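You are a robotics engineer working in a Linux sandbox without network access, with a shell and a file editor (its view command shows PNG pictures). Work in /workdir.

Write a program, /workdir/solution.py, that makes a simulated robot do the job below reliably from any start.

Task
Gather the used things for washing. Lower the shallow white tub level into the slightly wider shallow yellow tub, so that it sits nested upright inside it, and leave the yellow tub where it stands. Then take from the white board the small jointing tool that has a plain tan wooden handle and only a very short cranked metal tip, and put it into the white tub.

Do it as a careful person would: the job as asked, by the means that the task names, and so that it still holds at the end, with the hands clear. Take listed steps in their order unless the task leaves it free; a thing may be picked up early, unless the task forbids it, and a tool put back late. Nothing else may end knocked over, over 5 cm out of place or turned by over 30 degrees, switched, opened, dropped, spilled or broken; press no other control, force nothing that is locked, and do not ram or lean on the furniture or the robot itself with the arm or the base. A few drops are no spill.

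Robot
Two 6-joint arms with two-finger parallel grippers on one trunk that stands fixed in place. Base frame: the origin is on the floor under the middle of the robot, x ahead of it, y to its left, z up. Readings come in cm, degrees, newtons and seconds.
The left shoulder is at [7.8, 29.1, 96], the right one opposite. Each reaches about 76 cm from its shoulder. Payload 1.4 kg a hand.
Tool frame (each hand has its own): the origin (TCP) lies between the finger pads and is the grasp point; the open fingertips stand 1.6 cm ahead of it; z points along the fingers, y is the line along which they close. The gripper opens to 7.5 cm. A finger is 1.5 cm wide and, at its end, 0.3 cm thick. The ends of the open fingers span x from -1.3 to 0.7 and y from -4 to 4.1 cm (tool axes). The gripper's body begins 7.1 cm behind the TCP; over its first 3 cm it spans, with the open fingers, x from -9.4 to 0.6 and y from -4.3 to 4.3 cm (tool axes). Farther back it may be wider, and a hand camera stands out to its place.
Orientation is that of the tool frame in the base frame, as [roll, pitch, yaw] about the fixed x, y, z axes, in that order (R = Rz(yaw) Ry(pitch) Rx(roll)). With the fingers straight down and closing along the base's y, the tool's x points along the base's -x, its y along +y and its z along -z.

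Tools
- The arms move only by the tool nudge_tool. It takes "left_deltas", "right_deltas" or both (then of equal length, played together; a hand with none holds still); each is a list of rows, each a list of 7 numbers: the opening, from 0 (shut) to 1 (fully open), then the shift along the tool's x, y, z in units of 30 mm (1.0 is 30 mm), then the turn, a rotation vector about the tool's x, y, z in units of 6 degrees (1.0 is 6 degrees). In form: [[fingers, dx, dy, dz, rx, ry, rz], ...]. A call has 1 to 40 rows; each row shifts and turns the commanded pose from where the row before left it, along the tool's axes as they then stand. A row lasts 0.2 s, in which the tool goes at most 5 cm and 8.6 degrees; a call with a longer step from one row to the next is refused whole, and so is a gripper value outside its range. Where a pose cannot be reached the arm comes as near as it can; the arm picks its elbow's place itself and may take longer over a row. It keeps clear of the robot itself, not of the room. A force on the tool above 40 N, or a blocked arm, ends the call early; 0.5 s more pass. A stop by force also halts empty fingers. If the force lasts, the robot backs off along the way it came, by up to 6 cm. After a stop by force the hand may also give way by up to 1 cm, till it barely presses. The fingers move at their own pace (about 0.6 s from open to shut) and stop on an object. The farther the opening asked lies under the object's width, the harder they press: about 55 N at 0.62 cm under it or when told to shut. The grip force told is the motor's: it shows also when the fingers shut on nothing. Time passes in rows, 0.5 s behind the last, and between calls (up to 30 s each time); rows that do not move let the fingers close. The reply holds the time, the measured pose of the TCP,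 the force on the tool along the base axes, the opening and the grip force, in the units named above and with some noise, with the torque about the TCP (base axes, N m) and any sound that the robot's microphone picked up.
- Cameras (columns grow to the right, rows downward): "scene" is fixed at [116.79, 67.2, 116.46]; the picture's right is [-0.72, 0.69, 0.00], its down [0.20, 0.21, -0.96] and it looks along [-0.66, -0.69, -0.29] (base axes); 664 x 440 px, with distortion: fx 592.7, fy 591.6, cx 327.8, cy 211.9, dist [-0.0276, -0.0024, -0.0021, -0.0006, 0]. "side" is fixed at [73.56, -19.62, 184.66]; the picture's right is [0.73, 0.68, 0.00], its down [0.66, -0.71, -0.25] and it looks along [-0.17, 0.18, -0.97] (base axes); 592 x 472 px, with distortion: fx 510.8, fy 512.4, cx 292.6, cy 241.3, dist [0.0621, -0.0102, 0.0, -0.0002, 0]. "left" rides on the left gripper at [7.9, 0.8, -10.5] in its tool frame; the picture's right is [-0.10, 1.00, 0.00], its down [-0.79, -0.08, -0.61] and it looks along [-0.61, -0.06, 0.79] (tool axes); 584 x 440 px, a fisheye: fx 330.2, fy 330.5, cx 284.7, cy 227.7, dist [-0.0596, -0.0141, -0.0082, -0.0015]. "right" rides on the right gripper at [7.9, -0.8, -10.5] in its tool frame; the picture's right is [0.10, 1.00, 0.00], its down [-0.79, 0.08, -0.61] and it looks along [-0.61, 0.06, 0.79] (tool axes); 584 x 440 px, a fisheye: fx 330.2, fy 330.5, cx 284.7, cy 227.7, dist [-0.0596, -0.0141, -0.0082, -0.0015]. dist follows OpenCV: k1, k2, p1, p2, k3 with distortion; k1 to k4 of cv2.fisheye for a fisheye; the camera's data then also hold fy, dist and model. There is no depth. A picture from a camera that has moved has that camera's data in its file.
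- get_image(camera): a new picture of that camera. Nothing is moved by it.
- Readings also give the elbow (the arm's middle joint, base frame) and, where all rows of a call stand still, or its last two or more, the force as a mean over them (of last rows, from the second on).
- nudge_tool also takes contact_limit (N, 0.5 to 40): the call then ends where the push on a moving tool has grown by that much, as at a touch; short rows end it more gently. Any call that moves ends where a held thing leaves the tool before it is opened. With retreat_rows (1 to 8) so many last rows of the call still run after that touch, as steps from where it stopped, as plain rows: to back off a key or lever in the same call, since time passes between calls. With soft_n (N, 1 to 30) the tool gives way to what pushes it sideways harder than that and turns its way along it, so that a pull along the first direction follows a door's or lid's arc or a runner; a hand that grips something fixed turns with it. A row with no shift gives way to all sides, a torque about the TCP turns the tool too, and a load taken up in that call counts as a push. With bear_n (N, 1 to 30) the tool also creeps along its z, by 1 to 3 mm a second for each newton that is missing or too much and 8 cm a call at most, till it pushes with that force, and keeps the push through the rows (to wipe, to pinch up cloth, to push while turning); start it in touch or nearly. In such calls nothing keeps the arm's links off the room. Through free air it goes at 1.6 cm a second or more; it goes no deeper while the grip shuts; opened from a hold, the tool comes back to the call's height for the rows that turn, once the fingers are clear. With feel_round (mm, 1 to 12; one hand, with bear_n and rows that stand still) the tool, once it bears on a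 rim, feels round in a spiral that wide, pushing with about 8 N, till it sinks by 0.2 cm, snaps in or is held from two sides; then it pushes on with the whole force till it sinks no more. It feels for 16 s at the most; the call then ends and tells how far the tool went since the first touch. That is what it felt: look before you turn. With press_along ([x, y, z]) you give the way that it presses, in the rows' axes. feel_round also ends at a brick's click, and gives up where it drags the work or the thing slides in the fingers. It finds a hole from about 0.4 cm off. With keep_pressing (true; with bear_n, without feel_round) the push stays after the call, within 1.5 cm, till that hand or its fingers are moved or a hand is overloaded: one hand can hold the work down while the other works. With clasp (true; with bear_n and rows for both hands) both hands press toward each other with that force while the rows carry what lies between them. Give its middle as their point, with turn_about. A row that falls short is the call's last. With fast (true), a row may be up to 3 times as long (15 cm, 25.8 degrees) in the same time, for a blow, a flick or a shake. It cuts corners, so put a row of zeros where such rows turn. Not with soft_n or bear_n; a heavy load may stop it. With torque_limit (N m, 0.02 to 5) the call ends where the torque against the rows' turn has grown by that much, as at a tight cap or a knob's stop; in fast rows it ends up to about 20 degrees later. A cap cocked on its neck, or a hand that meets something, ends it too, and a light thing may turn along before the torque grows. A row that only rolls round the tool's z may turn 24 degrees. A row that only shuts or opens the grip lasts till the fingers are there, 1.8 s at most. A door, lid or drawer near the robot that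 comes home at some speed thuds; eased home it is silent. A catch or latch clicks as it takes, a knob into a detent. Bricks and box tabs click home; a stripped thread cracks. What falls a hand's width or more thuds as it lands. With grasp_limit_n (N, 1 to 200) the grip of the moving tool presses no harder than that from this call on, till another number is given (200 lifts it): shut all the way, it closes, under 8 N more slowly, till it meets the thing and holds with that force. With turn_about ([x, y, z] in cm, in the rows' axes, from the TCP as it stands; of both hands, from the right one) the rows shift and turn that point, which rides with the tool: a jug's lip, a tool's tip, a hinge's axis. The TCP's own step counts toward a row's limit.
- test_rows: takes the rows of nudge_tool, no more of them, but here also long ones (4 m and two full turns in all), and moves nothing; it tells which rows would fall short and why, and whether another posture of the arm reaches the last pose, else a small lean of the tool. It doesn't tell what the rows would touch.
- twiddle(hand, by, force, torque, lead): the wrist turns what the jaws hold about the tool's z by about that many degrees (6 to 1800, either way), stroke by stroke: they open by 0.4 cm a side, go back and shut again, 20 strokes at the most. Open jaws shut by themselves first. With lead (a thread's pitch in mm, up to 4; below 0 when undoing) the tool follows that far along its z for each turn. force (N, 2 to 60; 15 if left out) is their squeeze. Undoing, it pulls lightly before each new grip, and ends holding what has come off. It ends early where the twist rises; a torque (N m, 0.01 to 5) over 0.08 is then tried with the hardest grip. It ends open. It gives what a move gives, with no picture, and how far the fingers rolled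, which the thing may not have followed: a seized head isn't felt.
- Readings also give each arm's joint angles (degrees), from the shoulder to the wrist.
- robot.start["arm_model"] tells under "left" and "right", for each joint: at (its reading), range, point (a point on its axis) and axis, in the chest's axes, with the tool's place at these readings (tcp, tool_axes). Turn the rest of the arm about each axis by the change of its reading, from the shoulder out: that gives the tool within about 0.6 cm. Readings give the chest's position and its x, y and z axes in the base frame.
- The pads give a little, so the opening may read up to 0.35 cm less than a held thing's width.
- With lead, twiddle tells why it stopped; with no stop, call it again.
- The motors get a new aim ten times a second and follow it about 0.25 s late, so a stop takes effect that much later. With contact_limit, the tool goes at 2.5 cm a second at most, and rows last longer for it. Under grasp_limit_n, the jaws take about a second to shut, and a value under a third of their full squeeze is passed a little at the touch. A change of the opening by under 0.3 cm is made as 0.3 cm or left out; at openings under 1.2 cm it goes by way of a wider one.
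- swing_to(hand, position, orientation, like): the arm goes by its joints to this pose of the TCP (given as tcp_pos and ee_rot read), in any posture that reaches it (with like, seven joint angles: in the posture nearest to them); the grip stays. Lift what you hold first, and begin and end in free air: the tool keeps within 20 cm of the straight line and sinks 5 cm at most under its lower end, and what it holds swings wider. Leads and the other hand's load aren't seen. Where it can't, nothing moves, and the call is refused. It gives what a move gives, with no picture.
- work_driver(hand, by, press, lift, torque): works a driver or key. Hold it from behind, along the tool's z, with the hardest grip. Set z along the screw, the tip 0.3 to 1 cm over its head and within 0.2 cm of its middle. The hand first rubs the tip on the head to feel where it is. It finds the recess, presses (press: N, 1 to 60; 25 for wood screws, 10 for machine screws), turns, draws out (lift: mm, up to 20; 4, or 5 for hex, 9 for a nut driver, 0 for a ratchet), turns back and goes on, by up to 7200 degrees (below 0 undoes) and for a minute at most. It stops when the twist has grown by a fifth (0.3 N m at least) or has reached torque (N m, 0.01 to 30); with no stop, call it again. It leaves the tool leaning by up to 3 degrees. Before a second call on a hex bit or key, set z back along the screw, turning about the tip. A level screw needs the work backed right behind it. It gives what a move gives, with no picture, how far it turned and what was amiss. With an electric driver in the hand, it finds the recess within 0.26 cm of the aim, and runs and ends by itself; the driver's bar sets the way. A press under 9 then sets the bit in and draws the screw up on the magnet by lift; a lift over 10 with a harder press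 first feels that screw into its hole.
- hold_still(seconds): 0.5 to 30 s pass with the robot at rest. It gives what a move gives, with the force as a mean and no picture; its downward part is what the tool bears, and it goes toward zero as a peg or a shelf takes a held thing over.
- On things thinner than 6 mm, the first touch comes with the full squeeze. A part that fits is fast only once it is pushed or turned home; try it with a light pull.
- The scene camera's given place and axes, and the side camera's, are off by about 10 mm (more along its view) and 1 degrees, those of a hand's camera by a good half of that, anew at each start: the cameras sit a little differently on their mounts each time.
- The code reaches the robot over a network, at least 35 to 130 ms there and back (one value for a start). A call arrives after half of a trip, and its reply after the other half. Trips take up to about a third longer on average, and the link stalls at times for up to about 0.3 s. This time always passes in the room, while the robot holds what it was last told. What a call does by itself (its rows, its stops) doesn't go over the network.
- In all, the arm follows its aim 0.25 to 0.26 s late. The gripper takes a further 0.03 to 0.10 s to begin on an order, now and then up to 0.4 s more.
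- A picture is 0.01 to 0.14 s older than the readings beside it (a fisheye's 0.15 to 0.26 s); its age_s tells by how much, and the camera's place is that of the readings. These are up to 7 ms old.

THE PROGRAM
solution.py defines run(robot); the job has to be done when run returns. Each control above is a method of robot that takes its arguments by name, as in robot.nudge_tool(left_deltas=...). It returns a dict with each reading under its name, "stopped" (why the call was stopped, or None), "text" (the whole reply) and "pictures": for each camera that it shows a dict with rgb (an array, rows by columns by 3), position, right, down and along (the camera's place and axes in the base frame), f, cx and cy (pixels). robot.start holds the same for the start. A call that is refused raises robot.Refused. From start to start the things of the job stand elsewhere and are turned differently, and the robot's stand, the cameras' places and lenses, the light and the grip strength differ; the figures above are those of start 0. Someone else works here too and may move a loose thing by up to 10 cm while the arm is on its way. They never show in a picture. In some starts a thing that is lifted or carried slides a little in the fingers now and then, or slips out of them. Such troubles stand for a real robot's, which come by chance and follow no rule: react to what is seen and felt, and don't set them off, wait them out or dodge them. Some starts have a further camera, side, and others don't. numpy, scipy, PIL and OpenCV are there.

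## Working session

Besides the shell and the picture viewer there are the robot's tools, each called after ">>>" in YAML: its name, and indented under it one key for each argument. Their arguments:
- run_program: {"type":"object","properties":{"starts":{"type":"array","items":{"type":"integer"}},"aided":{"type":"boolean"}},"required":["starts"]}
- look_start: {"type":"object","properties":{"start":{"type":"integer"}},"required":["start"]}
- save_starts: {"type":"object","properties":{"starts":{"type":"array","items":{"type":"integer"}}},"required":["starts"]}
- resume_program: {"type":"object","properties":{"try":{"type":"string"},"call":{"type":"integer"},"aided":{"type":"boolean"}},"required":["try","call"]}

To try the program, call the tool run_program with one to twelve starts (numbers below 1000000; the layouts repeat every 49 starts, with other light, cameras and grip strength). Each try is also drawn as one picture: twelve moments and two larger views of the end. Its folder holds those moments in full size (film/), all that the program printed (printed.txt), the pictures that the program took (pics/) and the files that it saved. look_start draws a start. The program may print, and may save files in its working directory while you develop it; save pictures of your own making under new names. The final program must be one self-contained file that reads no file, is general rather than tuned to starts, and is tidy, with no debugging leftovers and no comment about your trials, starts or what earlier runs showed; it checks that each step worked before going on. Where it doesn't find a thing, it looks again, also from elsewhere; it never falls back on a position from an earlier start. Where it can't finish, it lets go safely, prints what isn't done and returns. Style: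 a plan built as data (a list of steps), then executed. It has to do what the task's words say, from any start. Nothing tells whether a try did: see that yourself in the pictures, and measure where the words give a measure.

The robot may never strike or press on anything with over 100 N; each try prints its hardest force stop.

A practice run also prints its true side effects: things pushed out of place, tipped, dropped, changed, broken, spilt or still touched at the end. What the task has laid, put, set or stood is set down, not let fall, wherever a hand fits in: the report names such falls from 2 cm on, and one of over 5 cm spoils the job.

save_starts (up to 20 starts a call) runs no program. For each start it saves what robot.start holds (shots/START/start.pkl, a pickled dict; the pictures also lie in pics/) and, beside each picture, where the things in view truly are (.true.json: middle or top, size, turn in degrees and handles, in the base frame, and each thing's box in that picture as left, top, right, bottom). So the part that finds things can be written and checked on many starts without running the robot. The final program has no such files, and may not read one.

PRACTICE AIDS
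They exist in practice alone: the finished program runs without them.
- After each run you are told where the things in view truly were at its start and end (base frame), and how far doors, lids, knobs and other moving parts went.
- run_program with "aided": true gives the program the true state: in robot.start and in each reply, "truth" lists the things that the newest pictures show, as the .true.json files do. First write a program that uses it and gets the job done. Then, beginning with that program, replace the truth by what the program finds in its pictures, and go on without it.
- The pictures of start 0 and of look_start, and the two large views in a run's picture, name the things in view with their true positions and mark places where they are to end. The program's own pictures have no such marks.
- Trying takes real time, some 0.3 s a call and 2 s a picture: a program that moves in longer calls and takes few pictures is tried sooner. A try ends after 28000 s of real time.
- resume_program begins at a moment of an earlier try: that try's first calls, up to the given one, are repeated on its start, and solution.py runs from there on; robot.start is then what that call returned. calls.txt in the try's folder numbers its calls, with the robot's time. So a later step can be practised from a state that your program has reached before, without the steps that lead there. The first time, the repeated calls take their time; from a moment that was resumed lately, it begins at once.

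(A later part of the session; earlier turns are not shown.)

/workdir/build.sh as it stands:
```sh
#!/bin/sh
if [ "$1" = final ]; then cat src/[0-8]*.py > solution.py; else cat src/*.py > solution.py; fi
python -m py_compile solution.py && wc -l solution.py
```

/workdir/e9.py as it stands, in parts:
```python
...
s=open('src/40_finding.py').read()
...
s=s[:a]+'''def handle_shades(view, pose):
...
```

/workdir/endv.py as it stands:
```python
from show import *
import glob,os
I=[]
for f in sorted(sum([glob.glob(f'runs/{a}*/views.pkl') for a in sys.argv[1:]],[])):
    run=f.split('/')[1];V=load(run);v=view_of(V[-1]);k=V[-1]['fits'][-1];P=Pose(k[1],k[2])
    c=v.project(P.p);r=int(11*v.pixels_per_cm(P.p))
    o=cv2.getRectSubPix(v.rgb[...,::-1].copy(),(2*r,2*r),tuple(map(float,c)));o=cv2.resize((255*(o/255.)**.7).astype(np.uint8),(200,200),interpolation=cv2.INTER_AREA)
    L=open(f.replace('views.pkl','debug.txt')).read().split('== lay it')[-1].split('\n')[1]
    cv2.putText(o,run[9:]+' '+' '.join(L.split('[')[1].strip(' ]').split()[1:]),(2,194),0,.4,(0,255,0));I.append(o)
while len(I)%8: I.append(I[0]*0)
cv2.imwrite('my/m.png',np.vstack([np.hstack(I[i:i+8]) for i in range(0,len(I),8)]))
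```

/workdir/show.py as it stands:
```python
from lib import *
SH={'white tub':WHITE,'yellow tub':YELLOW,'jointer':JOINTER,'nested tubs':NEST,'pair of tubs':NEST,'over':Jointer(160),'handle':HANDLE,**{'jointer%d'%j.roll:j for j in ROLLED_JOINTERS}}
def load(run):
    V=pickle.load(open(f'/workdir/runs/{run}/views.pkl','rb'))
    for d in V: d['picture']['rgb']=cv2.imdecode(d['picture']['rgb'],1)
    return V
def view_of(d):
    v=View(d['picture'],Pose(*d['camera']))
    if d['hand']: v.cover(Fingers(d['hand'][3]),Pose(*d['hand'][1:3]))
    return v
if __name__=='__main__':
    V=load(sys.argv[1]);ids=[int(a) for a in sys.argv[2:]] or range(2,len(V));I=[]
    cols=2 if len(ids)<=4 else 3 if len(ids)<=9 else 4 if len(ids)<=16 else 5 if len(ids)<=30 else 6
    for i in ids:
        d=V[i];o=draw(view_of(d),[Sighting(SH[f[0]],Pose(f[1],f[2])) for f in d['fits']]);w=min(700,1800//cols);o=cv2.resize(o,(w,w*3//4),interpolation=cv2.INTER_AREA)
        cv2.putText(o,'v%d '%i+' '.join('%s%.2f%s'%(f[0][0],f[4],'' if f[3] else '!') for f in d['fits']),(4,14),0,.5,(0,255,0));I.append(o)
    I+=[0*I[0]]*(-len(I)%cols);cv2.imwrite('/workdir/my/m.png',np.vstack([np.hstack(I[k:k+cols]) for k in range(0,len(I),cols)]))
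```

>>> run_program:
  starts: [1046,1047,1048,1101,1104,1110,1124,1150,1153,1159,1173,1088]

```text
start 1046: the program ran to its end; ended at 135 s after 56 calls; force stops 0; side effects: none; picture: runs/043_start1046/film.png
truly, at the start (base frame, cm): adhesive tub middle [69.7, 16.0, 79.4], turned -57.0 degrees; mortar tub middle [45.1, -7.2, 79.7], turned 40.0 degrees; short jointer middle [55.9, -32.3, 79.2], turned 22.0 degrees; tan rag middle [63.6, -8.9, 76.5], its own corners [[71.8, -4.2, 76.9], [57.6, -7.3, 76.3], [59.3, -17.0, 76.7], [62.1, -3.0, 76.3]], 62% lying open
truly, at the end (base frame, cm): adhesive tub middle [44.6, -6.8, 80.7], turned -120.0 degrees; mortar tub middle [44.7, -6.8, 79.7], turned 39.0 degrees; short jointer middle [46.7, -7.4, 83.0], turned 34.0 degrees; pointing jointer middle [60.7, -42.6, 79.2], turned -14.0 degrees
truly, parts that move: safety drawer slides from 0 (shut) to 330 (open) mm: 0 at the start, 0 to 0 on the way, 0 at the end
Done: the tubs are nested and the jointer lies in the white one.
cpu 44 views 24

start 1047: the program ran to its end; ended at 269 s after 107 calls; force stops 0; side effects: none; picture: runs/043_start1047/film.png
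truly, at the start (base frame, cm): adhesive tub middle [80.5, 23.1, 79.4], turned 163.0 degrees; mortar tub middle [51.3, 11.8, 79.7], turned 96.0 degrees; short jointer middle [63.0, -25.2, 79.2], turned 22.0 degrees
truly, at the end (base frame, cm): adhesive tub middle [51.3, 11.7, 80.7], turned 149.0 degrees; mortar tub middle [51.3, 11.8, 79.7], turned 95.0 degrees; short jointer middle [51.3, 13.8, 83.0], turned 42.0 degrees
truly, parts that move: safety drawer slides from 0 (shut) to 330 (open) mm: 0 at the start, 0 to 0 on the way, 0 at the end; fixings drawer slides from 0 (shut) to 330 (open) mm: 0 at the start, 0 to 0 on the way, 0 at the end
Setback in 'lay it into the white tub': stopped in row 11 (right hand): the held thing left the tool; the commanded pose is now the measured one
Setback in 'see that it lies in the tub': the white tub still looks empty
Done: the tubs are nested and the jointer lies in the white one.
cpu 90 views 37

start 1048: the program ran to its end; ended at 147 s after 60 calls; force stops 0; side effects: none; picture: runs/043_start1048/film.png
truly, at the start (base frame, cm): adhesive tub middle [62.9, 15.9, 79.4], turned 107.0 degrees; mortar tub middle [44.9, 5.9, 79.7], turned -127.0 degrees; short jointer middle [55.9, -32.3, 79.2], turned 22.0 degrees
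truly, at the end (base frame, cm): adhesive tub middle [45.1, 5.6, 80.7], turned 74.0 degrees; mortar tub middle [45.2, 5.7, 79.7], turned -127.0 degrees; short jointer middle [47.4, 5.9, 82.8], turned 52.0 degrees; pointing jointer middle [60.7, -42.6, 79.2], turned -14.0 degrees
truly, parts that move: safety drawer slides from 0 (shut) to 330 (open) mm: 0 at the start, 0 to 0 on the way, 0 at the end; fixings drawer slides from 0 (shut) to 330 (open) mm: 0 at the start, 0 to 0 on the way, 0 at the end
Done: the tubs are nested and the jointer lies in the white one.
cpu 52 views 25

start 1101: the program ran to its end; ended at 188 s after 79 calls; force stops 0; side effects: none; picture: runs/043_start1101/film.png
truly, at the start (base frame, cm): adhesive tub middle [48.6, 24.2, 79.4], turned 132.0 degrees; mortar tub middle [39.5, -18.9, 79.7], turned 166.0 degrees; short jointer middle [77.4, -23.3, 79.2], turned 67.0 degrees
truly, at the end (base frame, cm): adhesive tub middle [39.4, -18.6, 80.7], turned 98.0 degrees; mortar tub middle [39.4, -18.5, 79.7], turned 163.0 degrees; short jointer middle [41.5, -20.7, 82.9], turned 11.0 degrees
truly, parts that move: safety drawer slides from 0 (shut) to 330 (open) mm: 0 at the start, 0 to 0 on the way, 0 at the end; fixings drawer slides from 0 (shut) to 330 (open) mm: 0 at the start, 0 to 0 on the way, 0 at the end
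Done: the tubs are nested and the jointer lies in the white one.
cpu 68 views 29

start 1104: the program ran to its end; ended at 168 s after 69 calls; force stops 0; side effects: none; picture: runs/043_start1104/film.png
truly, at the start (base frame, cm): adhesive tub middle [45.6, 28.6, 79.4], turned -89.0 degrees; mortar tub middle [46.6, -10.6, 79.7], turned -88.0 degrees; short jointer middle [72.4, -38.3, 79.2], turned 67.0 degrees; tan rag middle [61.3, -16.3, 76.5], its own corners [[63.8, -7.2, 76.9], [55.9, -19.4, 76.3], [64.0, -25.2, 76.7], [56.0, -13.2, 76.3]], 62% lying open; safety drawer middle [48.5, -8.2, 63.4], slid to 0.0 (shut 0.0, open 33.0)
truly, at the end (base frame, cm): adhesive tub middle [46.3, -10.7, 80.7], turned -145.0 degrees; mortar tub middle [46.2, -10.8, 79.7], turned -89.0 degrees; short jointer middle [49.0, -10.9, 82.7], turned 47.0 degrees
truly, parts that move: safety drawer slides from 0 (shut) to 330 (open) mm: 0 at the start, 0 to 0 on the way, 0 at the end; fixings drawer slides from 0 (shut) to 330 (open) mm: 0 at the start, 0 to 0 on the way, 0 at the end
Done: the tubs are nested and the jointer lies in the white one.
cpu 60 views 27

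start 1110: the program ran to its end; ended at 196 s after 75 calls; force stops 0; side effects: none; picture: runs/043_start1110/film.png
truly, at the start (base frame, cm): adhesive tub middle [53.3, 26.2, 79.4], turned 130.0 degrees; mortar tub middle [38.8, -6.3, 79.7], turned -114.0 degrees; short jointer middle [77.4, -33.3, 79.2], turned 67.0 degrees
truly, at the end (base frame, cm): adhesive tub middle [38.9, -6.2, 80.7], turned 83.0 degrees; mortar tub middle [38.8, -6.3, 79.7], turned -115.0 degrees; short jointer middle [41.4, -5.9, 82.8], turned 57.0 degrees
truly, parts that move: safety drawer slides from 0 (shut) to 330 (open) mm: 0 at the start, 0 to 0 on the way, 0 at the end; fixings drawer slides from 0 (shut) to 330 (open) mm: 0 at the start, 0 to 0 on the way, 0 at the end
Done: the tubs are nested and the jointer lies in the white one.
cpu 77 views 32

start 1124: the program ran to its end; ended at 196 s after 78 calls; force stops 0; side effects: none; picture: runs/043_start1124/film.png
truly, at the start (base frame, cm): adhesive tub middle [43.6, 18.2, 79.4], turned 63.0 degrees; mortar tub middle [34.7, -17.4, 79.7], turned 163.0 degrees; short jointer middle [72.4, -28.3, 79.2], turned 67.0 degrees; tan rag middle [61.3, -6.4, 76.5], its own corners [[63.8, 2.8, 76.9], [55.9, -9.4, 76.3], [64.0, -15.2, 76.7], [56.0, -3.2, 76.3]], 62% lying open; fixings drawer middle [48.5, 49.2, 63.4], slid to 0.0 (shut 0.0, open 33.0)
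truly, at the end (base frame, cm): adhesive tub middle [34.5, -17.5, 80.7], turned 34.0 degrees; mortar tub middle [34.6, -17.4, 79.7], turned 163.0 degrees; short jointer middle [36.7, -18.9, 82.7], turned 20.0 degrees
truly, parts that move: fixings drawer slides from 0 (shut) to 330 (open) mm: 0 at the start, 0 to 0 on the way, 0 at the end; safety drawer slides from 0 (shut) to 330 (open) mm: 0 at the start, 0 to 0 on the way, 0 at the end
Setback in 'pick up the jointer': stopped in row 8 (right hand): the held thing left the tool; the commanded pose is now the measured one
Done: the tubs are nested and the jointer lies in the white one.
cpu 71 views 29

start 1150: the program ran to its end; ended at 165 s after 70 calls; force stops 0; side effects: none; picture: runs/043_start1150/film.png
truly, at the start (base frame, cm): adhesive tub middle [48.6, 24.2, 79.4], turned 132.0 degrees; mortar tub middle [39.5, -18.9, 79.7], turned 166.0 degrees; short jointer middle [77.4, -23.3, 79.2], turned 67.0 degrees
truly, at the end (base frame, cm): adhesive tub middle [39.7, -18.6, 80.7], turned 102.0 degrees; mortar tub middle [39.6, -18.6, 79.7], turned 165.0 degrees; short jointer middle [42.3, -18.9, 82.6], turned 40.0 degrees
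truly, parts that move: safety drawer slides from 0 (shut) to 330 (open) mm: 0 at the start, 0 to 0 on the way, 0 at the end; fixings drawer slides from 0 (shut) to 330 (open) mm: 0 at the start, 0 to 0 on the way, 0 at the end
Done: the tubs are nested and the jointer lies in the white one.
cpu 55 views 27

start 1153: the program ran to its end; ended at 169 s after 68 calls; force stops 0; side effects: none; picture: runs/043_start1153/film.png
truly, at the start (base frame, cm): adhesive tub middle [45.6, 28.6, 79.4], turned -89.0 degrees; mortar tub middle [46.6, -10.6, 79.7], turned -88.0 degrees; short jointer middle [72.4, -38.3, 79.2], turned 67.0 degrees; tan rag middle [61.3, -16.4, 76.5], its own corners [[63.8, -7.2, 76.9], [55.9, -19.4, 76.3], [64.0, -25.2, 76.7], [56.0, -13.2, 76.3]], 62% lying open; safety drawer middle [48.5, -8.2, 63.4], slid to 0.0 (shut 0.0, open 33.0)
truly, at the end (base frame, cm): adhesive tub middle [46.6, -10.7, 80.7], turned -114.0 degrees; mortar tub middle [46.6, -10.6, 79.7], turned -88.0 degrees; short jointer middle [48.9, -11.0, 82.7], turned 44.0 degrees
truly, parts that move: safety drawer slides from 0 (shut) to 330 (open) mm: 0 at the start, 0 to 0 on the way, 0 at the end; fixings drawer slides from 0 (shut) to 330 (open) mm: 0 at the start, 0 to 0 on the way, 0 at the end
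Done: the tubs are nested and the jointer lies in the white one.
cpu 61 views 28

start 1159: the program ran to its end; ended at 152 s after 64 calls; force stops 0; side effects: none; picture: runs/043_start1159/film.png
truly, at the start (base frame, cm): adhesive tub middle [53.3, 26.2, 79.4], turned 130.0 degrees; mortar tub middle [38.8, -6.3, 79.7], turned -114.0 degrees; short jointer middle [77.4, -33.3, 79.2], turned 67.0 degrees
truly, at the end (base frame, cm): adhesive tub middle [38.7, -6.3, 80.7], turned 82.0 degrees; mortar tub middle [38.7, -6.4, 79.7], turned -114.0 degrees; short jointer middle [40.7, -5.7, 83.1], turned 56.0 degrees
truly, parts that move: safety drawer slides from 0 (shut) to 330 (open) mm: 0 at the start, 0 to 0 on the way, 0 at the end; fixings drawer slides from 0 (shut) to 330 (open) mm: 0 at the start, 0 to 0 on the way, 0 at the end
Done: the tubs are nested and the jointer lies in the white one.
cpu 45 views 26

start 1173: the program ran to its end; ended at 146 s after 63 calls; force stops 0; side effects: none; picture: runs/043_start1173/film.png
truly, at the start (base frame, cm): adhesive tub middle [43.6, 18.2, 79.4], turned 63.0 degrees; mortar tub middle [34.7, -17.4, 79.7], turned 163.0 degrees; short jointer middle [72.4, -28.3, 79.2], turned 67.0 degrees; fixings drawer middle [48.5, 49.2, 63.4], slid to 0.0 (shut 0.0, open 33.0)
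truly, at the end (base frame, cm): adhesive tub middle [34.3, -17.6, 80.7], turned 8.0 degrees; mortar tub middle [34.1, -17.6, 79.7], turned 164.0 degrees; short jointer middle [36.6, -17.9, 82.8], turned 31.0 degrees
truly, parts that move: fixings drawer slides from 0 (shut) to 330 (open) mm: 0 at the start, 0 to 0 on the way, 0 at the end; safety drawer slides from 0 (shut) to 330 (open) mm: 0 at the start, 0 to 0 on the way, 0 at the end
Done: the tubs are nested and the jointer lies in the white one.
cpu 48 views 26

start 1088: the program ran to its end; ended at 155 s after 62 calls; force stops 0; side effects: none; picture: runs/043_start1088/film.png
truly, at the start (base frame, cm): adhesive tub middle [63.4, 26.2, 79.4], turned 69.0 degrees; mortar tub middle [47.6, 5.7, 79.7], turned -89.0 degrees; short jointer middle [59.5, -28.8, 79.2], turned 22.0 degrees
truly, at the end (base frame, cm): adhesive tub middle [47.2, 5.3, 80.7], turned 34.0 degrees; mortar tub middle [47.2, 5.5, 79.7], turned -88.0 degrees; short jointer middle [49.5, 5.2, 82.6], turned 43.0 degrees
truly, parts that move: safety drawer slides from 0 (shut) to 330 (open) mm: 0 at the start, 0 to 0 on the way, 0 at the end; fixings drawer slides from 0 (shut) to 330 (open) mm: 0 at the start, 0 to 0 on the way, 0 at the end
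Done: the tubs are nested and the jointer lies in the white one.
cpu 54 views 25
```

```bash
cd /workdir && python endv.py 042 && cp my/m.png my/m1.png && python endv.py 043 && python -c "
import cv2, numpy as np
a=cv2.imread('my/m1.png'); b=cv2.imread('my/m.png'); cv2.imwrite('my/m.png', np.vstack([a,b]))"
for f in runs/0[234]*/printed.txt; do if grep -A1 "Setback in 'lay it" $f | grep -q "^Done"; then echo $f; cat $f; fi; done | head -30; cat runs/0[34]*/printed.txt | grep Setback | sed 's/row [0-9]*/row N/' | cut -c1-110 | sort | uniq -c | sort -rn
```

```text
runs/020_start0/printed.txt
Setback in 'lay it into the white tub': the arm can't reach that far
Setback in 'lay it into the white tub': the arm can't reach that far
Done: the tubs are nested and the jointer lies in the white one.
cpu 175 views 67
runs/020_start47/printed.txt
Setback in 'pick up the jointer': the jointer has moved
Setback in 'lay it into the white tub': the pair of tubs isn't in sight where it was
Done: the tubs are nested and the jointer lies in the white one.
cpu 113 views 48
runs/023_start8/printed.txt
Setback in 'lay it into the white tub': practice drop
Setback in 'see that it lies in the tub': the white tub still looks empty
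Setback in 'lay it into the white tub': practice drop
Done: the tubs are nested and the jointer lies in the white one.
cpu 67 views 40
     13 Setback in 'pick up the jointer': stopped in row N (right hand): the held thing left the tool; the commanded p
     11 Setback in 'pick up the white tub': the white tub isn't seen in the hand
      8 Setback in 'see that it lies in the tub': the white tub still looks empty
      7 Setback in 'lay it into the white tub': stopped in row N (right hand): the held thing left the tool; the comma
      5 Setback in 'see that it is nested': the white tub isn't seen in the yellow one
      5 Setback in 'pick up the jointer': the jointer isn't in sight where it was
      3 Setback in 'find the tubs': can't find the yellow tub
      2 Setback in 'pick up the white tub': stopped in row N (left hand): the held thing left the tool; the commanded 
      2 Setback in 'pick up the jointer': stopped in row N (right hand): the force on the tool passed its limit at 40 
      1 Setback in 'pick up the jointer': the jointer is out of reach
      1 Setback in 'pick up the jointer': the fingers don't hold the jointer
      1 Setback in 'pick up the jointer': the arm can't reach that far
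      1 Setback in 'pick up the jointer': stopped in row N (right hand): the arm was blocked (hand on something outsid
      1 Setback in 'lower it into the yellow tub': the yellow tub isn't in sight where it was
      1 Setback in 'lower it into the yellow tub': the white tub isn't seen in the hand
      1 Setback in 'lower it into the yellow tub': the arm can't reach that far
      1 Setback in 'lower it into the yellow tub': stopped in row N (left hand): the held thing left the tool; the com
      1 Setback in 'lay it into the white tub': the jointer isn't seen in the hand
```

View /workdir/my/m.png

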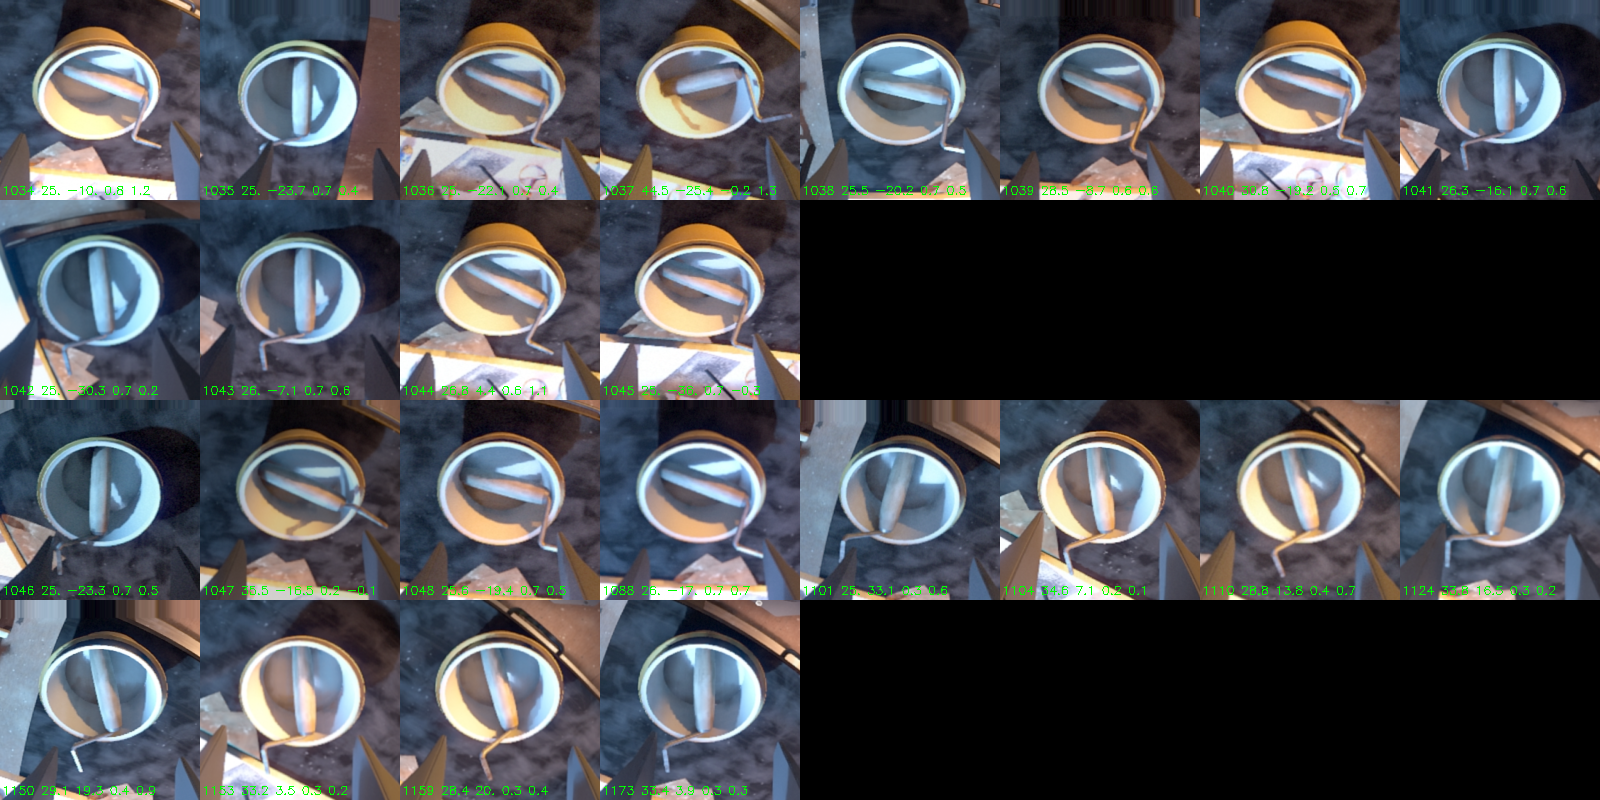

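```bash
cd /workdir && ./build.sh final && grep -n "#" solution.py | grep -v "^[0-9]*:# -----" | cut -c1-170; grep -nE "open\(|pickle|truth|print\(|import " solution.py; tail -45 solution.py
```

```text
1510 solution.py
127:BENCH_Z = 76.2          # heights at which a search begins; each close look measures them anew
239:        kept = (np.arange(132) % 3 == 0) | (abs(directions[:, 0]) < 0.8)        # closer together round the ends
261:    GAZE = np.array([-0.61, 0.0, 0.79])     # where the hand's camera looks
299:SEATED = 0.85           # height of the white tub's rim over the yellow one's when nested
814:RIM_DEPTH = 2.5         # how far the fingertips reach down the white tub's wall
816:FETCH_DEPTH = 1.5       # the same two for a pinch that only draws a far tub nearer
818:EASY_REACH = 68.5       # a tub that is farther from the arm's base is drawn nearer first
819:RIM_SLANT = 12.0        # at this slant the outer fingertip lies against the wall under the bead
820:TUB_HOVER = 8.0         # height of the carried tub's rim over the yellow one's
821:LYING_DEPTH = 2.5       # how far the jointer's middle lies under the rim when its butt rests in the tub
827:    grip: Pose              # the tool in the thing's frame
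829:    squared: Pose           # the same after the fingers have shut and turned the thing square to them
830:    swing: float = 0.0      # the turn about the vertical on the way to the target
942:    # The crank tips out over the rim where most of the shank lies outside it, or where the butt has room to slide.
962:        farther = tool.shifted(0.6 * toward(bearing(jointer.middle - linkage.base)))    # a stretched arm falls short
1001:        self.lead = np.zeros(6)         # by how much each joint's command is ahead of it
1002:        self.mount, self.mount_score = None, -1.0       # the camera's pose in the tool frame, and how sure that is
1114:CLEAR_Z = BENCH_Z + 11.0        # hands travel above this height
1116:          (0, 26, 98, 5), (-55, 40, 96, 14), (-40, 26, 98, 5)]       # angle, distance, height, lean
1118:OUT_OF_REACH = 60.0             # no grip that costs more is tried
1130:        self.known = {}             # a thing's name: its latest sighting
1131:        self.grasp = None           # the latest grip's plan
1132:        self.held = None            # the carried thing's sighting, in the tool frame
1133:        self.source = None          # the tool's pose where the carried thing was taken
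1134:        self.inward = None          # from the yellow tub toward the white one: loads swerve this way, over the bench
1135:        self.bare_yellow = None     # the whiteness of the yellow tub's inside
1136:        self.empty_tub = None       # the look of the nested tub's inside before the jointer goes in
1137:        self.first_sight = None     # the view and the sighting with which the jointer was found on the board
1145:    # -- looking
1240:    # -- handling
1279:                propped = np.clip(hand.pose.p[2] - goal.p[2], 0.0, 0.8)     # by a finger that rests on the board
1348:    # -- steps
1395:        # The outer fingertip stops at the yellow rim, since it can wedge between the two walls.
1442:        short = np.interp(above.R[2, 2], [-0.77, -0.35], [1.0, 7.0])    # a flat hand sees the tub only from before it
1461:    aim: str            # the part of the task that the step serves
1464:    fallback: str       # the step to go on with after a setback
1465:    tries: int = 6      # so many setbacks in this step end the job
7:from dataclasses import dataclass
8:from itertools import chain, product
10:import cv2
11:import numpy as np
12:from scipy.optimize import least_squares
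13:from scipy.spatial.transform import Rotation
1489:        print(f"Setback in '{name}': {why}")
1508:        print("Not done: " + "; ".join(undone))
1510:        print("Done: the tubs are nested and the jointer lies in the white one.")


NESTING = "nest the white tub in the yellow one"
GATHERING = "put the jointer into the white tub"
PLAN = [
    Step(NESTING, "clear the view", Job.clear_hands, fallback="clear the view"),
    Step(NESTING, "find the tubs", Job.find_tubs, fallback="clear the view", tries=3),
    Step(NESTING, "draw the white tub within easy reach", Job.fetch_tub, fallback="clear the view"),
    Step(NESTING, "pick up the white tub", Job.pick_tub, fallback="clear the view"),
    Step(NESTING, "lower it into the yellow tub", Job.nest_tub, fallback="see that it is nested"),
    Step(NESTING, "see that it is nested", Job.check_nest, fallback="clear the view"),
    Step(GATHERING, "find the jointer", Job.find_jointer, fallback="find the jointer", tries=3),
    Step(GATHERING, "pick up the jointer", Job.pick_jointer, fallback="find the jointer"),
    Step(GATHERING, "lay it into the white tub", Job.lay_jointer, fallback="see that it lies in the tub"),
    Step(GATHERING, "see that it lies in the tub", Job.check_jointer, fallback="find the jointer"),
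]


def attempt(job, name, action):
    """Do one step; False if it did not work out."""
    try:
        action(job)
    except (Setback, job.robot.Refused, ValueError) as why:
        print(f"Setback in '{name}': {why}")
        return False
    return True


def run(robot):
    job, names = Job(robot), [step.name for step in PLAN]
    at, tries_left = 0, {step.name: step.tries for step in PLAN}
    while at < len(PLAN) and tries_left[names[at]]:
        step = PLAN[at]
        if attempt(job, step.name, step.action):
            at += 1
        else:
            attempt(job, "let go", Job.let_go)
            tries_left[step.name] -= 1
            at = names.index(step.fallback)
    attempt(job, "take the hands clear", Job.clear_hands)
    undone = dict.fromkeys(step.aim for step in PLAN[at:])
    if undone:
        print("Not done: " + "; ".join(undone))
    else:
        print("Done: the tubs are nested and the jointer lies in the white one.")
```

>>> run_program:
  starts: [2003,2007,2011,2015,2019,2023,2027,2031,2035,2039,2043,2047]

```text
start 2003: the program ran to its end; ended at 161 s after 61 calls; force stops 0; side effects: none; picture: runs/044_start2003/film.png
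truly, at the start (base frame, cm): adhesive tub middle [70.4, 23.3, 79.4], turned 46.0 degrees; mortar tub middle [48.3, 9.0, 79.7], turned -134.0 degrees; short jointer middle [59.5, -28.8, 79.2], turned 22.0 degrees
truly, at the end (base frame, cm): adhesive tub middle [48.2, 9.1, 80.7], turned 52.0 degrees; mortar tub middle [48.2, 9.1, 79.7], turned -135.0 degrees; short jointer middle [50.7, 9.3, 82.6], turned 52.0 degrees; pointing jointer middle [64.3, -39.1, 79.2], turned -14.0 degrees
truly, parts that move: safety drawer slides from 0 (shut) to 330 (open) mm: 0 at the start, 0 to 0 on the way, 0 at the end; fixings drawer slides from 0 (shut) to 330 (open) mm: 0 at the start, 0 to 0 on the way, 0 at the end
Done: the tubs are nested and the jointer lies in the white one.

start 2007: the program ran to its end; ended at 152 s after 60 calls; force stops 0; side effects: none; picture: runs/044_start2007/film.png
truly, at the start (base frame, cm): adhesive tub middle [73.5, 32.6, 79.4], turned -104.0 degrees; mortar tub middle [53.2, 4.0, 79.7], turned 144.0 degrees; short jointer middle [63.0, -32.3, 79.2], turned 22.0 degrees
truly, at the end (base frame, cm): adhesive tub middle [53.2, 4.4, 80.7], turned -105.0 degrees; mortar tub middle [53.1, 4.3, 79.7], turned 142.0 degrees; short jointer middle [55.6, 4.2, 82.5], turned 38.0 degrees
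truly, parts that move: safety drawer slides from 0 (shut) to 330 (open) mm: 0 at the start, 0 to 0 on the way, 0 at the end; fixings drawer slides from 0 (shut) to 330 (open) mm: 0 at the start, 0 to 0 on the way, 0 at the end
Done: the tubs are nested and the jointer lies in the white one.

start 2011: the program ran to its end; ended at 223 s after 87 calls; force stops 0; side effects: none; picture: runs/044_start2011/film.png
truly, at the start (base frame, cm): adhesive tub middle [65.0, 15.2, 79.4], turned 124.0 degrees; mortar tub middle [41.7, -0.1, 79.7], turned -47.0 degrees; short jointer middle [66.5, -28.8, 79.2], turned 22.0 degrees
truly, at the end (base frame, cm): adhesive tub middle [41.7, -0.1, 80.7], turned 84.0 degrees; mortar tub middle [41.8, 0.0, 79.7], turned -47.0 degrees; short jointer middle [44.2, -0.1, 82.8], turned 48.0 degrees
truly, parts that move: safety drawer slides from 0 (shut) to 330 (open) mm: 0 at the start, 0 to 0 on the way, 0 at the end
Setback in 'pick up the jointer': stopped in row 8 (right hand): the held thing left the tool; the commanded pose is now the measured one
Done: the tubs are nested and the jointer lies in the white one.

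start 2015: the program ran to its end; ended at 234 s after 88 calls; force stops 0; side effects: none; picture: runs/044_start2015/film.png
truly, at the start (base frame, cm): adhesive tub middle [69.4, 14.8, 79.4], turned -96.0 degrees; mortar tub middle [40.0, -3.4, 79.7], turned -42.0 degrees; short jointer middle [59.5, -35.8, 79.2], turned 22.0 degrees
truly, at the end (base frame, cm): adhesive tub middle [39.8, -3.4, 80.7], turned -152.0 degrees; mortar tub middle [39.9, -3.3, 79.7], turned -41.0 degrees; short jointer middle [42.0, -3.0, 82.8], turned 52.0 degrees; pointing jointer middle [64.3, -46.2, 79.2], turned -14.0 degrees
truly, parts that move: safety drawer slides from 0 (shut) to 330 (open) mm: 0 at the start, 0 to 0 on the way, 0 at the end; fixings drawer slides from 0 (shut) to 330 (open) mm: 0 at the start, 0 to 0 on the way, 0 at the end
Setback in 'lay it into the white tub': stopped in row 4 (right hand): the held thing left the tool; the commanded pose is now the measured one
Setback in 'see that it lies in the tub': the white tub still looks empty
Done: the tubs are nested and the jointer lies in the white one.

start 2019: the program ran to its end; ended at 150 s after 59 calls; force stops 0; side effects: none; picture: runs/044_start2019/film.png
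truly, at the start (base frame, cm): adhesive tub middle [63.4, 26.2, 79.4], turned 69.0 degrees; mortar tub middle [47.6, 5.7, 79.7], turned -89.0 degrees; short jointer middle [59.5, -28.8, 79.2], turned 22.0 degrees
truly, at the end (base frame, cm): adhesive tub middle [46.9, 5.5, 80.7], turned 32.0 degrees; mortar tub middle [47.0, 5.5, 79.7], turned -92.0 degrees; short jointer middle [49.1, 5.5, 82.7], turned 46.0 degrees
truly, parts that move: safety drawer slides from 0 (shut) to 330 (open) mm: 0 at the start, 0 to 0 on the way, 0 at the end; fixings drawer slides from 0 (shut) to 330 (open) mm: 0 at the start, 0 to 0 on the way, 0 at the end
Done: the tubs are nested and the jointer lies in the white one.

start 2023: the program ran to its end; ended at 160 s after 66 calls; force stops 0; side effects: none; picture: runs/044_start2023/film.png
truly, at the start (base frame, cm): adhesive tub middle [66.1, 7.6, 79.4], turned 168.0 degrees; mortar tub middle [49.4, -3.5, 79.7], turned 26.0 degrees; short jointer middle [59.5, -35.8, 79.2], turned 22.0 degrees
truly, at the end (base frame, cm): adhesive tub middle [49.4, -3.4, 80.7], turned 127.0 degrees; mortar tub middle [49.5, -3.3, 79.7], turned 26.0 degrees; short jointer middle [51.9, -3.7, 82.7], turned 45.0 degrees; pointing jointer middle [64.3, -46.1, 79.2], turned -14.0 degrees
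truly, parts that move: safety drawer slides from 0 (shut) to 330 (open) mm: 0 at the start, 0 to 0 on the way, 0 at the end; fixings drawer slides from 0 (shut) to 330 (open) mm: 0 at the start, 0 to 0 on the way, 0 at the end
Done: the tubs are nested and the jointer lies in the white one.

start 2027: the program ran to its end; ended at 185 s after 76 calls; force stops 0; side effects: none; picture: runs/044_start2027/film.png
truly, at the start (base frame, cm): adhesive tub middle [80.5, 23.1, 79.4], turned 163.0 degrees; mortar tub middle [51.3, 11.8, 79.7], turned 96.0 degrees; short jointer middle [63.0, -25.2, 79.2], turned 22.0 degrees
truly, at the end (base frame, cm): adhesive tub middle [51.3, 11.9, 80.7], turned -168.0 degrees; mortar tub middle [51.3, 11.8, 79.7], turned 96.0 degrees; short jointer middle [53.8, 12.2, 82.6], turned 53.0 degrees
truly, parts that move: safety drawer slides from 0 (shut) to 330 (open) mm: 0 at the start, 0 to 0 on the way, 0 at the end; fixings drawer slides from 0 (shut) to 330 (open) mm: 0 at the start, 0 to 0 on the way, 0 at the end
Done: the tubs are nested and the jointer lies in the white one.

start 2031: the program ran to its end; ended at 168 s after 68 calls; force stops 0; side effects: none; picture: runs/044_start2031/film.png
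truly, at the start (base frame, cm): adhesive tub middle [65.9, 21.5, 79.4], turned 132.0 degrees; mortar tub middle [49.3, -8.8, 79.7], turned 67.0 degrees; short jointer middle [63.0, -32.3, 79.2], turned 22.0 degrees
truly, at the end (base frame, cm): adhesive tub middle [49.3, -8.9, 80.7], turned 96.0 degrees; mortar tub middle [49.3, -8.8, 79.7], turned 67.0 degrees; short jointer middle [51.4, -9.1, 82.5], turned 34.0 degrees
truly, parts that move: safety drawer slides from 0 (shut) to 330 (open) mm: 0 at the start, 0 to 0 on the way, 0 at the end; fixings drawer slides from 0 (shut) to 330 (open) mm: 0 at the start, 0 to 0 on the way, 0 at the end
Done: the tubs are nested and the jointer lies in the white one.

start 2035: the program ran to its end; ended at 172 s after 66 calls; force stops 0; side effects: none; picture: runs/044_start2035/film.png
truly, at the start (base frame, cm): adhesive tub middle [45.6, 28.6, 79.4], turned -89.0 degrees; mortar tub middle [46.6, -10.6, 79.7], turned -88.0 degrees; short jointer middle [72.4, -38.3, 79.2], turned 67.0 degrees; tan rag middle [61.3, -16.4, 76.5], its own corners [[63.8, -7.2, 76.9], [55.9, -19.4, 76.3], [64.0, -25.2, 76.7], [56.0, -13.2, 76.3]], 62% lying open; safety drawer middle [48.5, -8.2, 63.4], slid to 0.0 (shut 0.0, open 33.0)
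truly, at the end (base frame, cm): adhesive tub middle [46.8, -10.4, 80.7], turned -116.0 degrees; mortar tub middle [46.8, -10.3, 79.7], turned -86.0 degrees; short jointer middle [50.1, -9.9, 82.5], turned 55.0 degrees; fixings drawer middle [48.5, 39.2, 63.4], slid to 0.0 (shut 0.0, open 33.0)
truly, parts that move: safety drawer slides from 0 (shut) to 330 (open) mm: 0 at the start, 0 to 0 on the way, 0 at the end; fixings drawer slides from 0 (shut) to 330 (open) mm: 0 at the start, 0 to 0 on the way, 0 at the end
Done: the tubs are nested and the jointer lies in the white one.

start 2039: the program ran to its end; ended at 470 s after 164 calls; force stops 2, the hardest at 40 N; side effects: mortar tub tipped; mortar tub was pushed out of place; picture: runs/044_start2039/film.png
truly, at the start (base frame, cm): adhesive tub middle [58.5, 26.8, 79.4], turned 135.0 degrees; mortar tub middle [45.7, -1.4, 79.7], turned -71.0 degrees; short jointer middle [59.5, -28.8, 79.2], turned 22.0 degrees
truly, at the end (base frame, cm): adhesive tub middle [59.1, 27.4, 79.4], turned 145.0 degrees; mortar tub middle [52.3, 6.9, 82.6], turned -26.0 degrees; short jointer middle [59.5, -28.8, 79.2], turned 22.0 degrees; pointing jointer middle [64.3, -39.1, 79.2], turned -14.0 degrees
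truly, parts that move: safety drawer slides from 0 (shut) to 330 (open) mm: 0 at the start, 0 to 0 on the way, 0 at the end; fixings drawer slides from 0 (shut) to 330 (open) mm: 0 at the start, 0 to 0 on the way, 0 at the end
Setback in 'lower it into the yellow tub': stopped in row 9 (left hand): the force on the tool passed its limit at 40 N (the readings are from after the stop); the commanded pose is now the measured one
Setback in 'see that it is nested': the white tub isn't seen in the yellow one
Setback in 'find the tubs': can't find the yellow tub
Setback in 'find the tubs': can't find the yellow tub
Setback in 'find the tubs': can't find the yellow tub
Not done: nest the white tub in the yellow one; put the jointer into the white tub

start 2043: the program ran to its end; ended at 147 s after 60 calls; force stops 0; side effects: none; picture: runs/044_start2043/film.png
truly, at the start (base frame, cm): adhesive tub middle [55.1, 26.5, 79.4], turned -63.0 degrees; mortar tub middle [37.9, 1.8, 79.7], turned 104.0 degrees; short jointer middle [55.9, -25.2, 79.2], turned 22.0 degrees
truly, at the end (base frame, cm): adhesive tub middle [37.9, 1.8, 80.7], turned -98.0 degrees; mortar tub middle [37.9, 1.9, 79.7], turned 105.0 degrees; short jointer middle [40.1, 2.2, 82.8], turned 56.0 degrees; pointing jointer middle [60.7, -35.5, 79.2], turned -14.0 degrees
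truly, parts that move: safety drawer slides from 0 (shut) to 330 (open) mm: 0 at the start, 0 to 0 on the way, 0 at the end; fixings drawer slides from 0 (shut) to 330 (open) mm: 0 at the start, 0 to 0 on the way, 0 at the end
Done: the tubs are nested and the jointer lies in the white one.

start 2047: the program ran to its end; ended at 144 s after 59 calls; force stops 0; side effects: none; picture: runs/044_start2047/film.png
truly, at the start (base frame, cm): adhesive tub middle [63.6, 22.3, 79.4], turned 68.0 degrees; mortar tub middle [48.3, 4.2, 79.7], turned -72.0 degrees; short jointer middle [59.5, -28.8, 79.2], turned 22.0 degrees
truly, at the end (base frame, cm): adhesive tub middle [48.3, 4.1, 80.7], turned 35.0 degrees; mortar tub middle [48.3, 4.2, 79.7], turned -72.0 degrees; short jointer middle [50.6, 4.0, 82.7], turned 45.0 degrees; pointing jointer middle [64.3, -39.1, 79.2], turned -14.0 degrees
truly, parts that move: safety drawer slides from 0 (shut) to 330 (open) mm: 0 at the start, 0 to 0 on the way, 0 at the end; fixings drawer slides from 0 (shut) to 330 (open) mm: 0 at the start, 0 to 0 on the way, 0 at the end
Done: the tubs are nested and the jointer lies in the white one.
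```

View /workdir/runs/044_start2039/film.png

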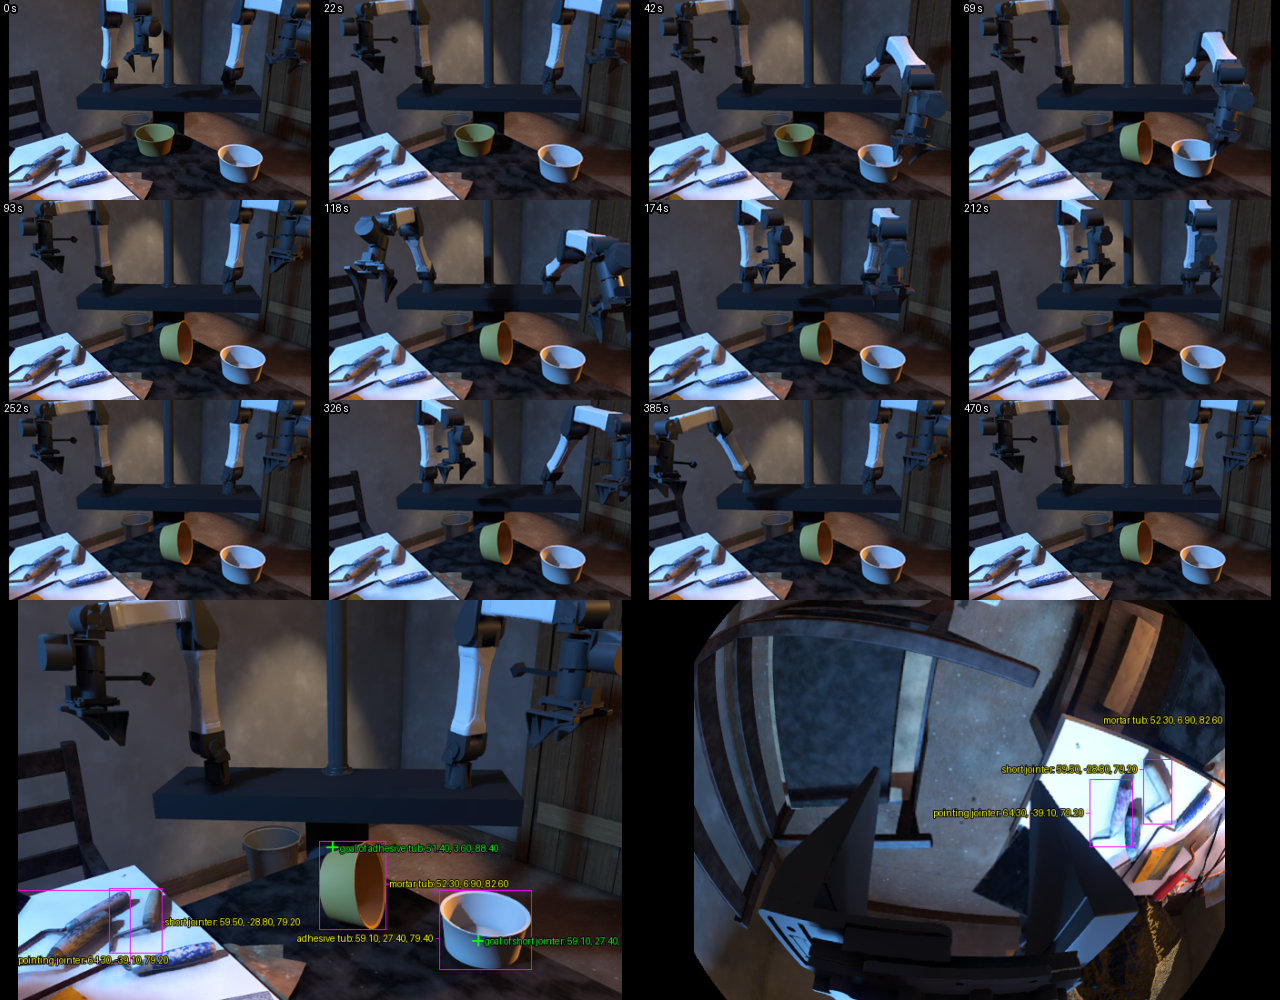

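```bash
cd /workdir && head -45 runs/044_start2039/calls.txt | cut -c1-200; ls runs/044_start2039/pics | head -40; ls runs/044_start2039/film
```

```text
1 7.8 s nudge_tool
2 7.9 s get_image
3 8.1 s get_image
4 14.7 s nudge_tool
5 14.7 s get_image
6 22.2 s nudge_tool
7 25.9 s nudge_tool
8 26.0 s get_image
9 30.3 s nudge_tool
10 30.4 s get_image
11 33.9 s nudge_tool
12 33.9 s get_image
13 36.2 s nudge_tool
14 37.4 s nudge_tool
15 38.5 s nudge_tool
16 38.6 s get_image
17 41.6 s nudge_tool
18 42.8 s nudge_tool
19 44.0 s nudge_tool
20 44.0 s get_image
21 46.8 s nudge_tool
22 48.4 s nudge_tool
23 48.4 s get_image
24 54.4 s nudge_tool
25 54.5 s get_image
26 59.0 s nudge_tool
27 60.0 s nudge_tool
28 68.7 s nudge_tool
29 70.3 s nudge_tool
30 71.7 s nudge_tool
31 72.8 s nudge_tool
32 74.4 s nudge_tool
33 76.9 s nudge_tool
34 78.5 s nudge_tool
35 82.4 s nudge_tool
36 86.6 s nudge_tool
37 86.6 s get_image
38 92.5 s nudge_tool
39 92.5 s get_image
40 92.7 s get_image
41 102.0 s nudge_tool
42 102.1 s get_image
43 108.6 s nudge_tool
44 112.4 s nudge_tool
45 112.5 s get_image
000_left.json
000_left.png
000_right.json
000_right.png
000_scene.json
000_scene.png
000_side.json
000_side.png
003_side.json
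003_side.png
004_scene.json
004_scene.png
007_right.json
007_right.png
011_left.json
011_left.png
014_left.json
014_left.png
016_left.json
016_left.png
021_left.json
021_left.png
026_left.json
026_left.png
030_left.json
030_left.png
033_left.json
033_left.png
049_right.json
049_right.png
052_side.json
052_side.png
053_scene.json
053_scene.png
056_right.json
056_right.png
060_left.json
060_left.png
063_right.json
063_right.png
00_0s.png
01_22s.png
02_42s.png
03_69s.png
04_93s.png
05_118s.png
06_174s.png
07_212s.png
08_252s.png
09_326s.png
10_385s.png
11_470s.png
```

```bash
cd /workdir && python -c "
import cv2, numpy as np
I=[cv2.imread('runs/044_start2039/pics/%s.png'%n) for n in ('007_right','026_left','030_left','033_left')]
I=[(255*(i/255.)**.7).astype(np.uint8) for i in I]
cv2.imwrite('my/m.png', np.vstack([np.hstack(I[:2]),np.hstack(I[2:])]))"; ./build.sh
```

```text
1574 solution.py
```

View /workdir/my/m.png

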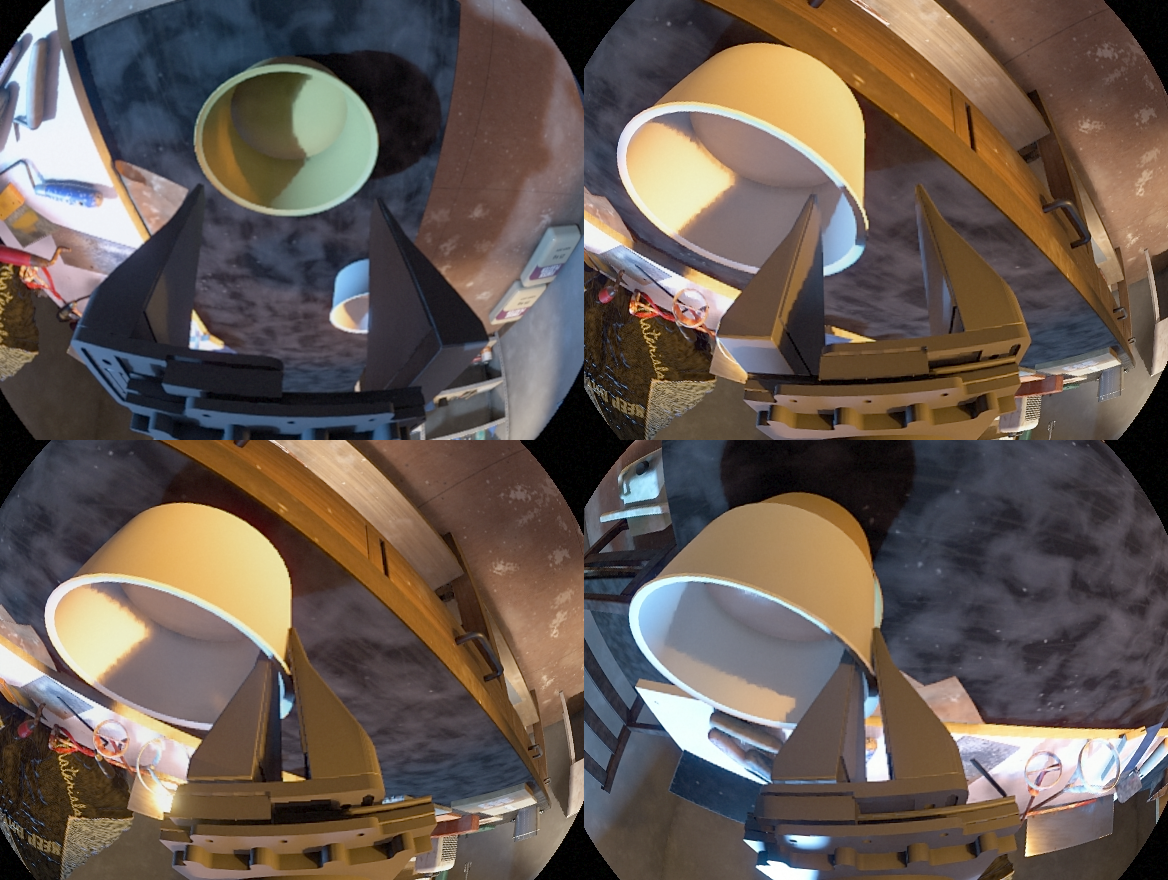

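>>> run_program:
  starts: [2039]

```text
start 2039: the program ran to its end; ended at 189 s after 86 calls; force stops 0; side effects: none; picture: runs/045_start2039/film.png
truly, at the start (base frame, cm): adhesive tub middle [58.5, 26.8, 79.4], turned 135.0 degrees; mortar tub middle [45.7, -1.4, 79.7], turned -71.0 degrees; short jointer middle [59.5, -28.8, 79.2], turned 22.0 degrees
truly, at the end (base frame, cm): adhesive tub middle [45.8, -1.9, 80.7], turned 98.0 degrees; mortar tub middle [45.7, -2.0, 79.7], turned -71.0 degrees; short jointer middle [48.2, -2.5, 82.7], turned 36.0 degrees; pointing jointer middle [64.3, -39.1, 79.2], turned -14.0 degrees
truly, parts that move: safety drawer slides from 0 (shut) to 330 (open) mm: 0 at the start, 0 to 0 on the way, 0 at the end
Setback in 'lay it into the white tub': stopped in row 4 (right hand): the held thing left the tool; the commanded pose is now the measured one
Setback in 'see that it lies in the tub': the white tub still looks empty
Done: the tubs are nested and the jointer lies in the white one.
cpu 61 views 35
```

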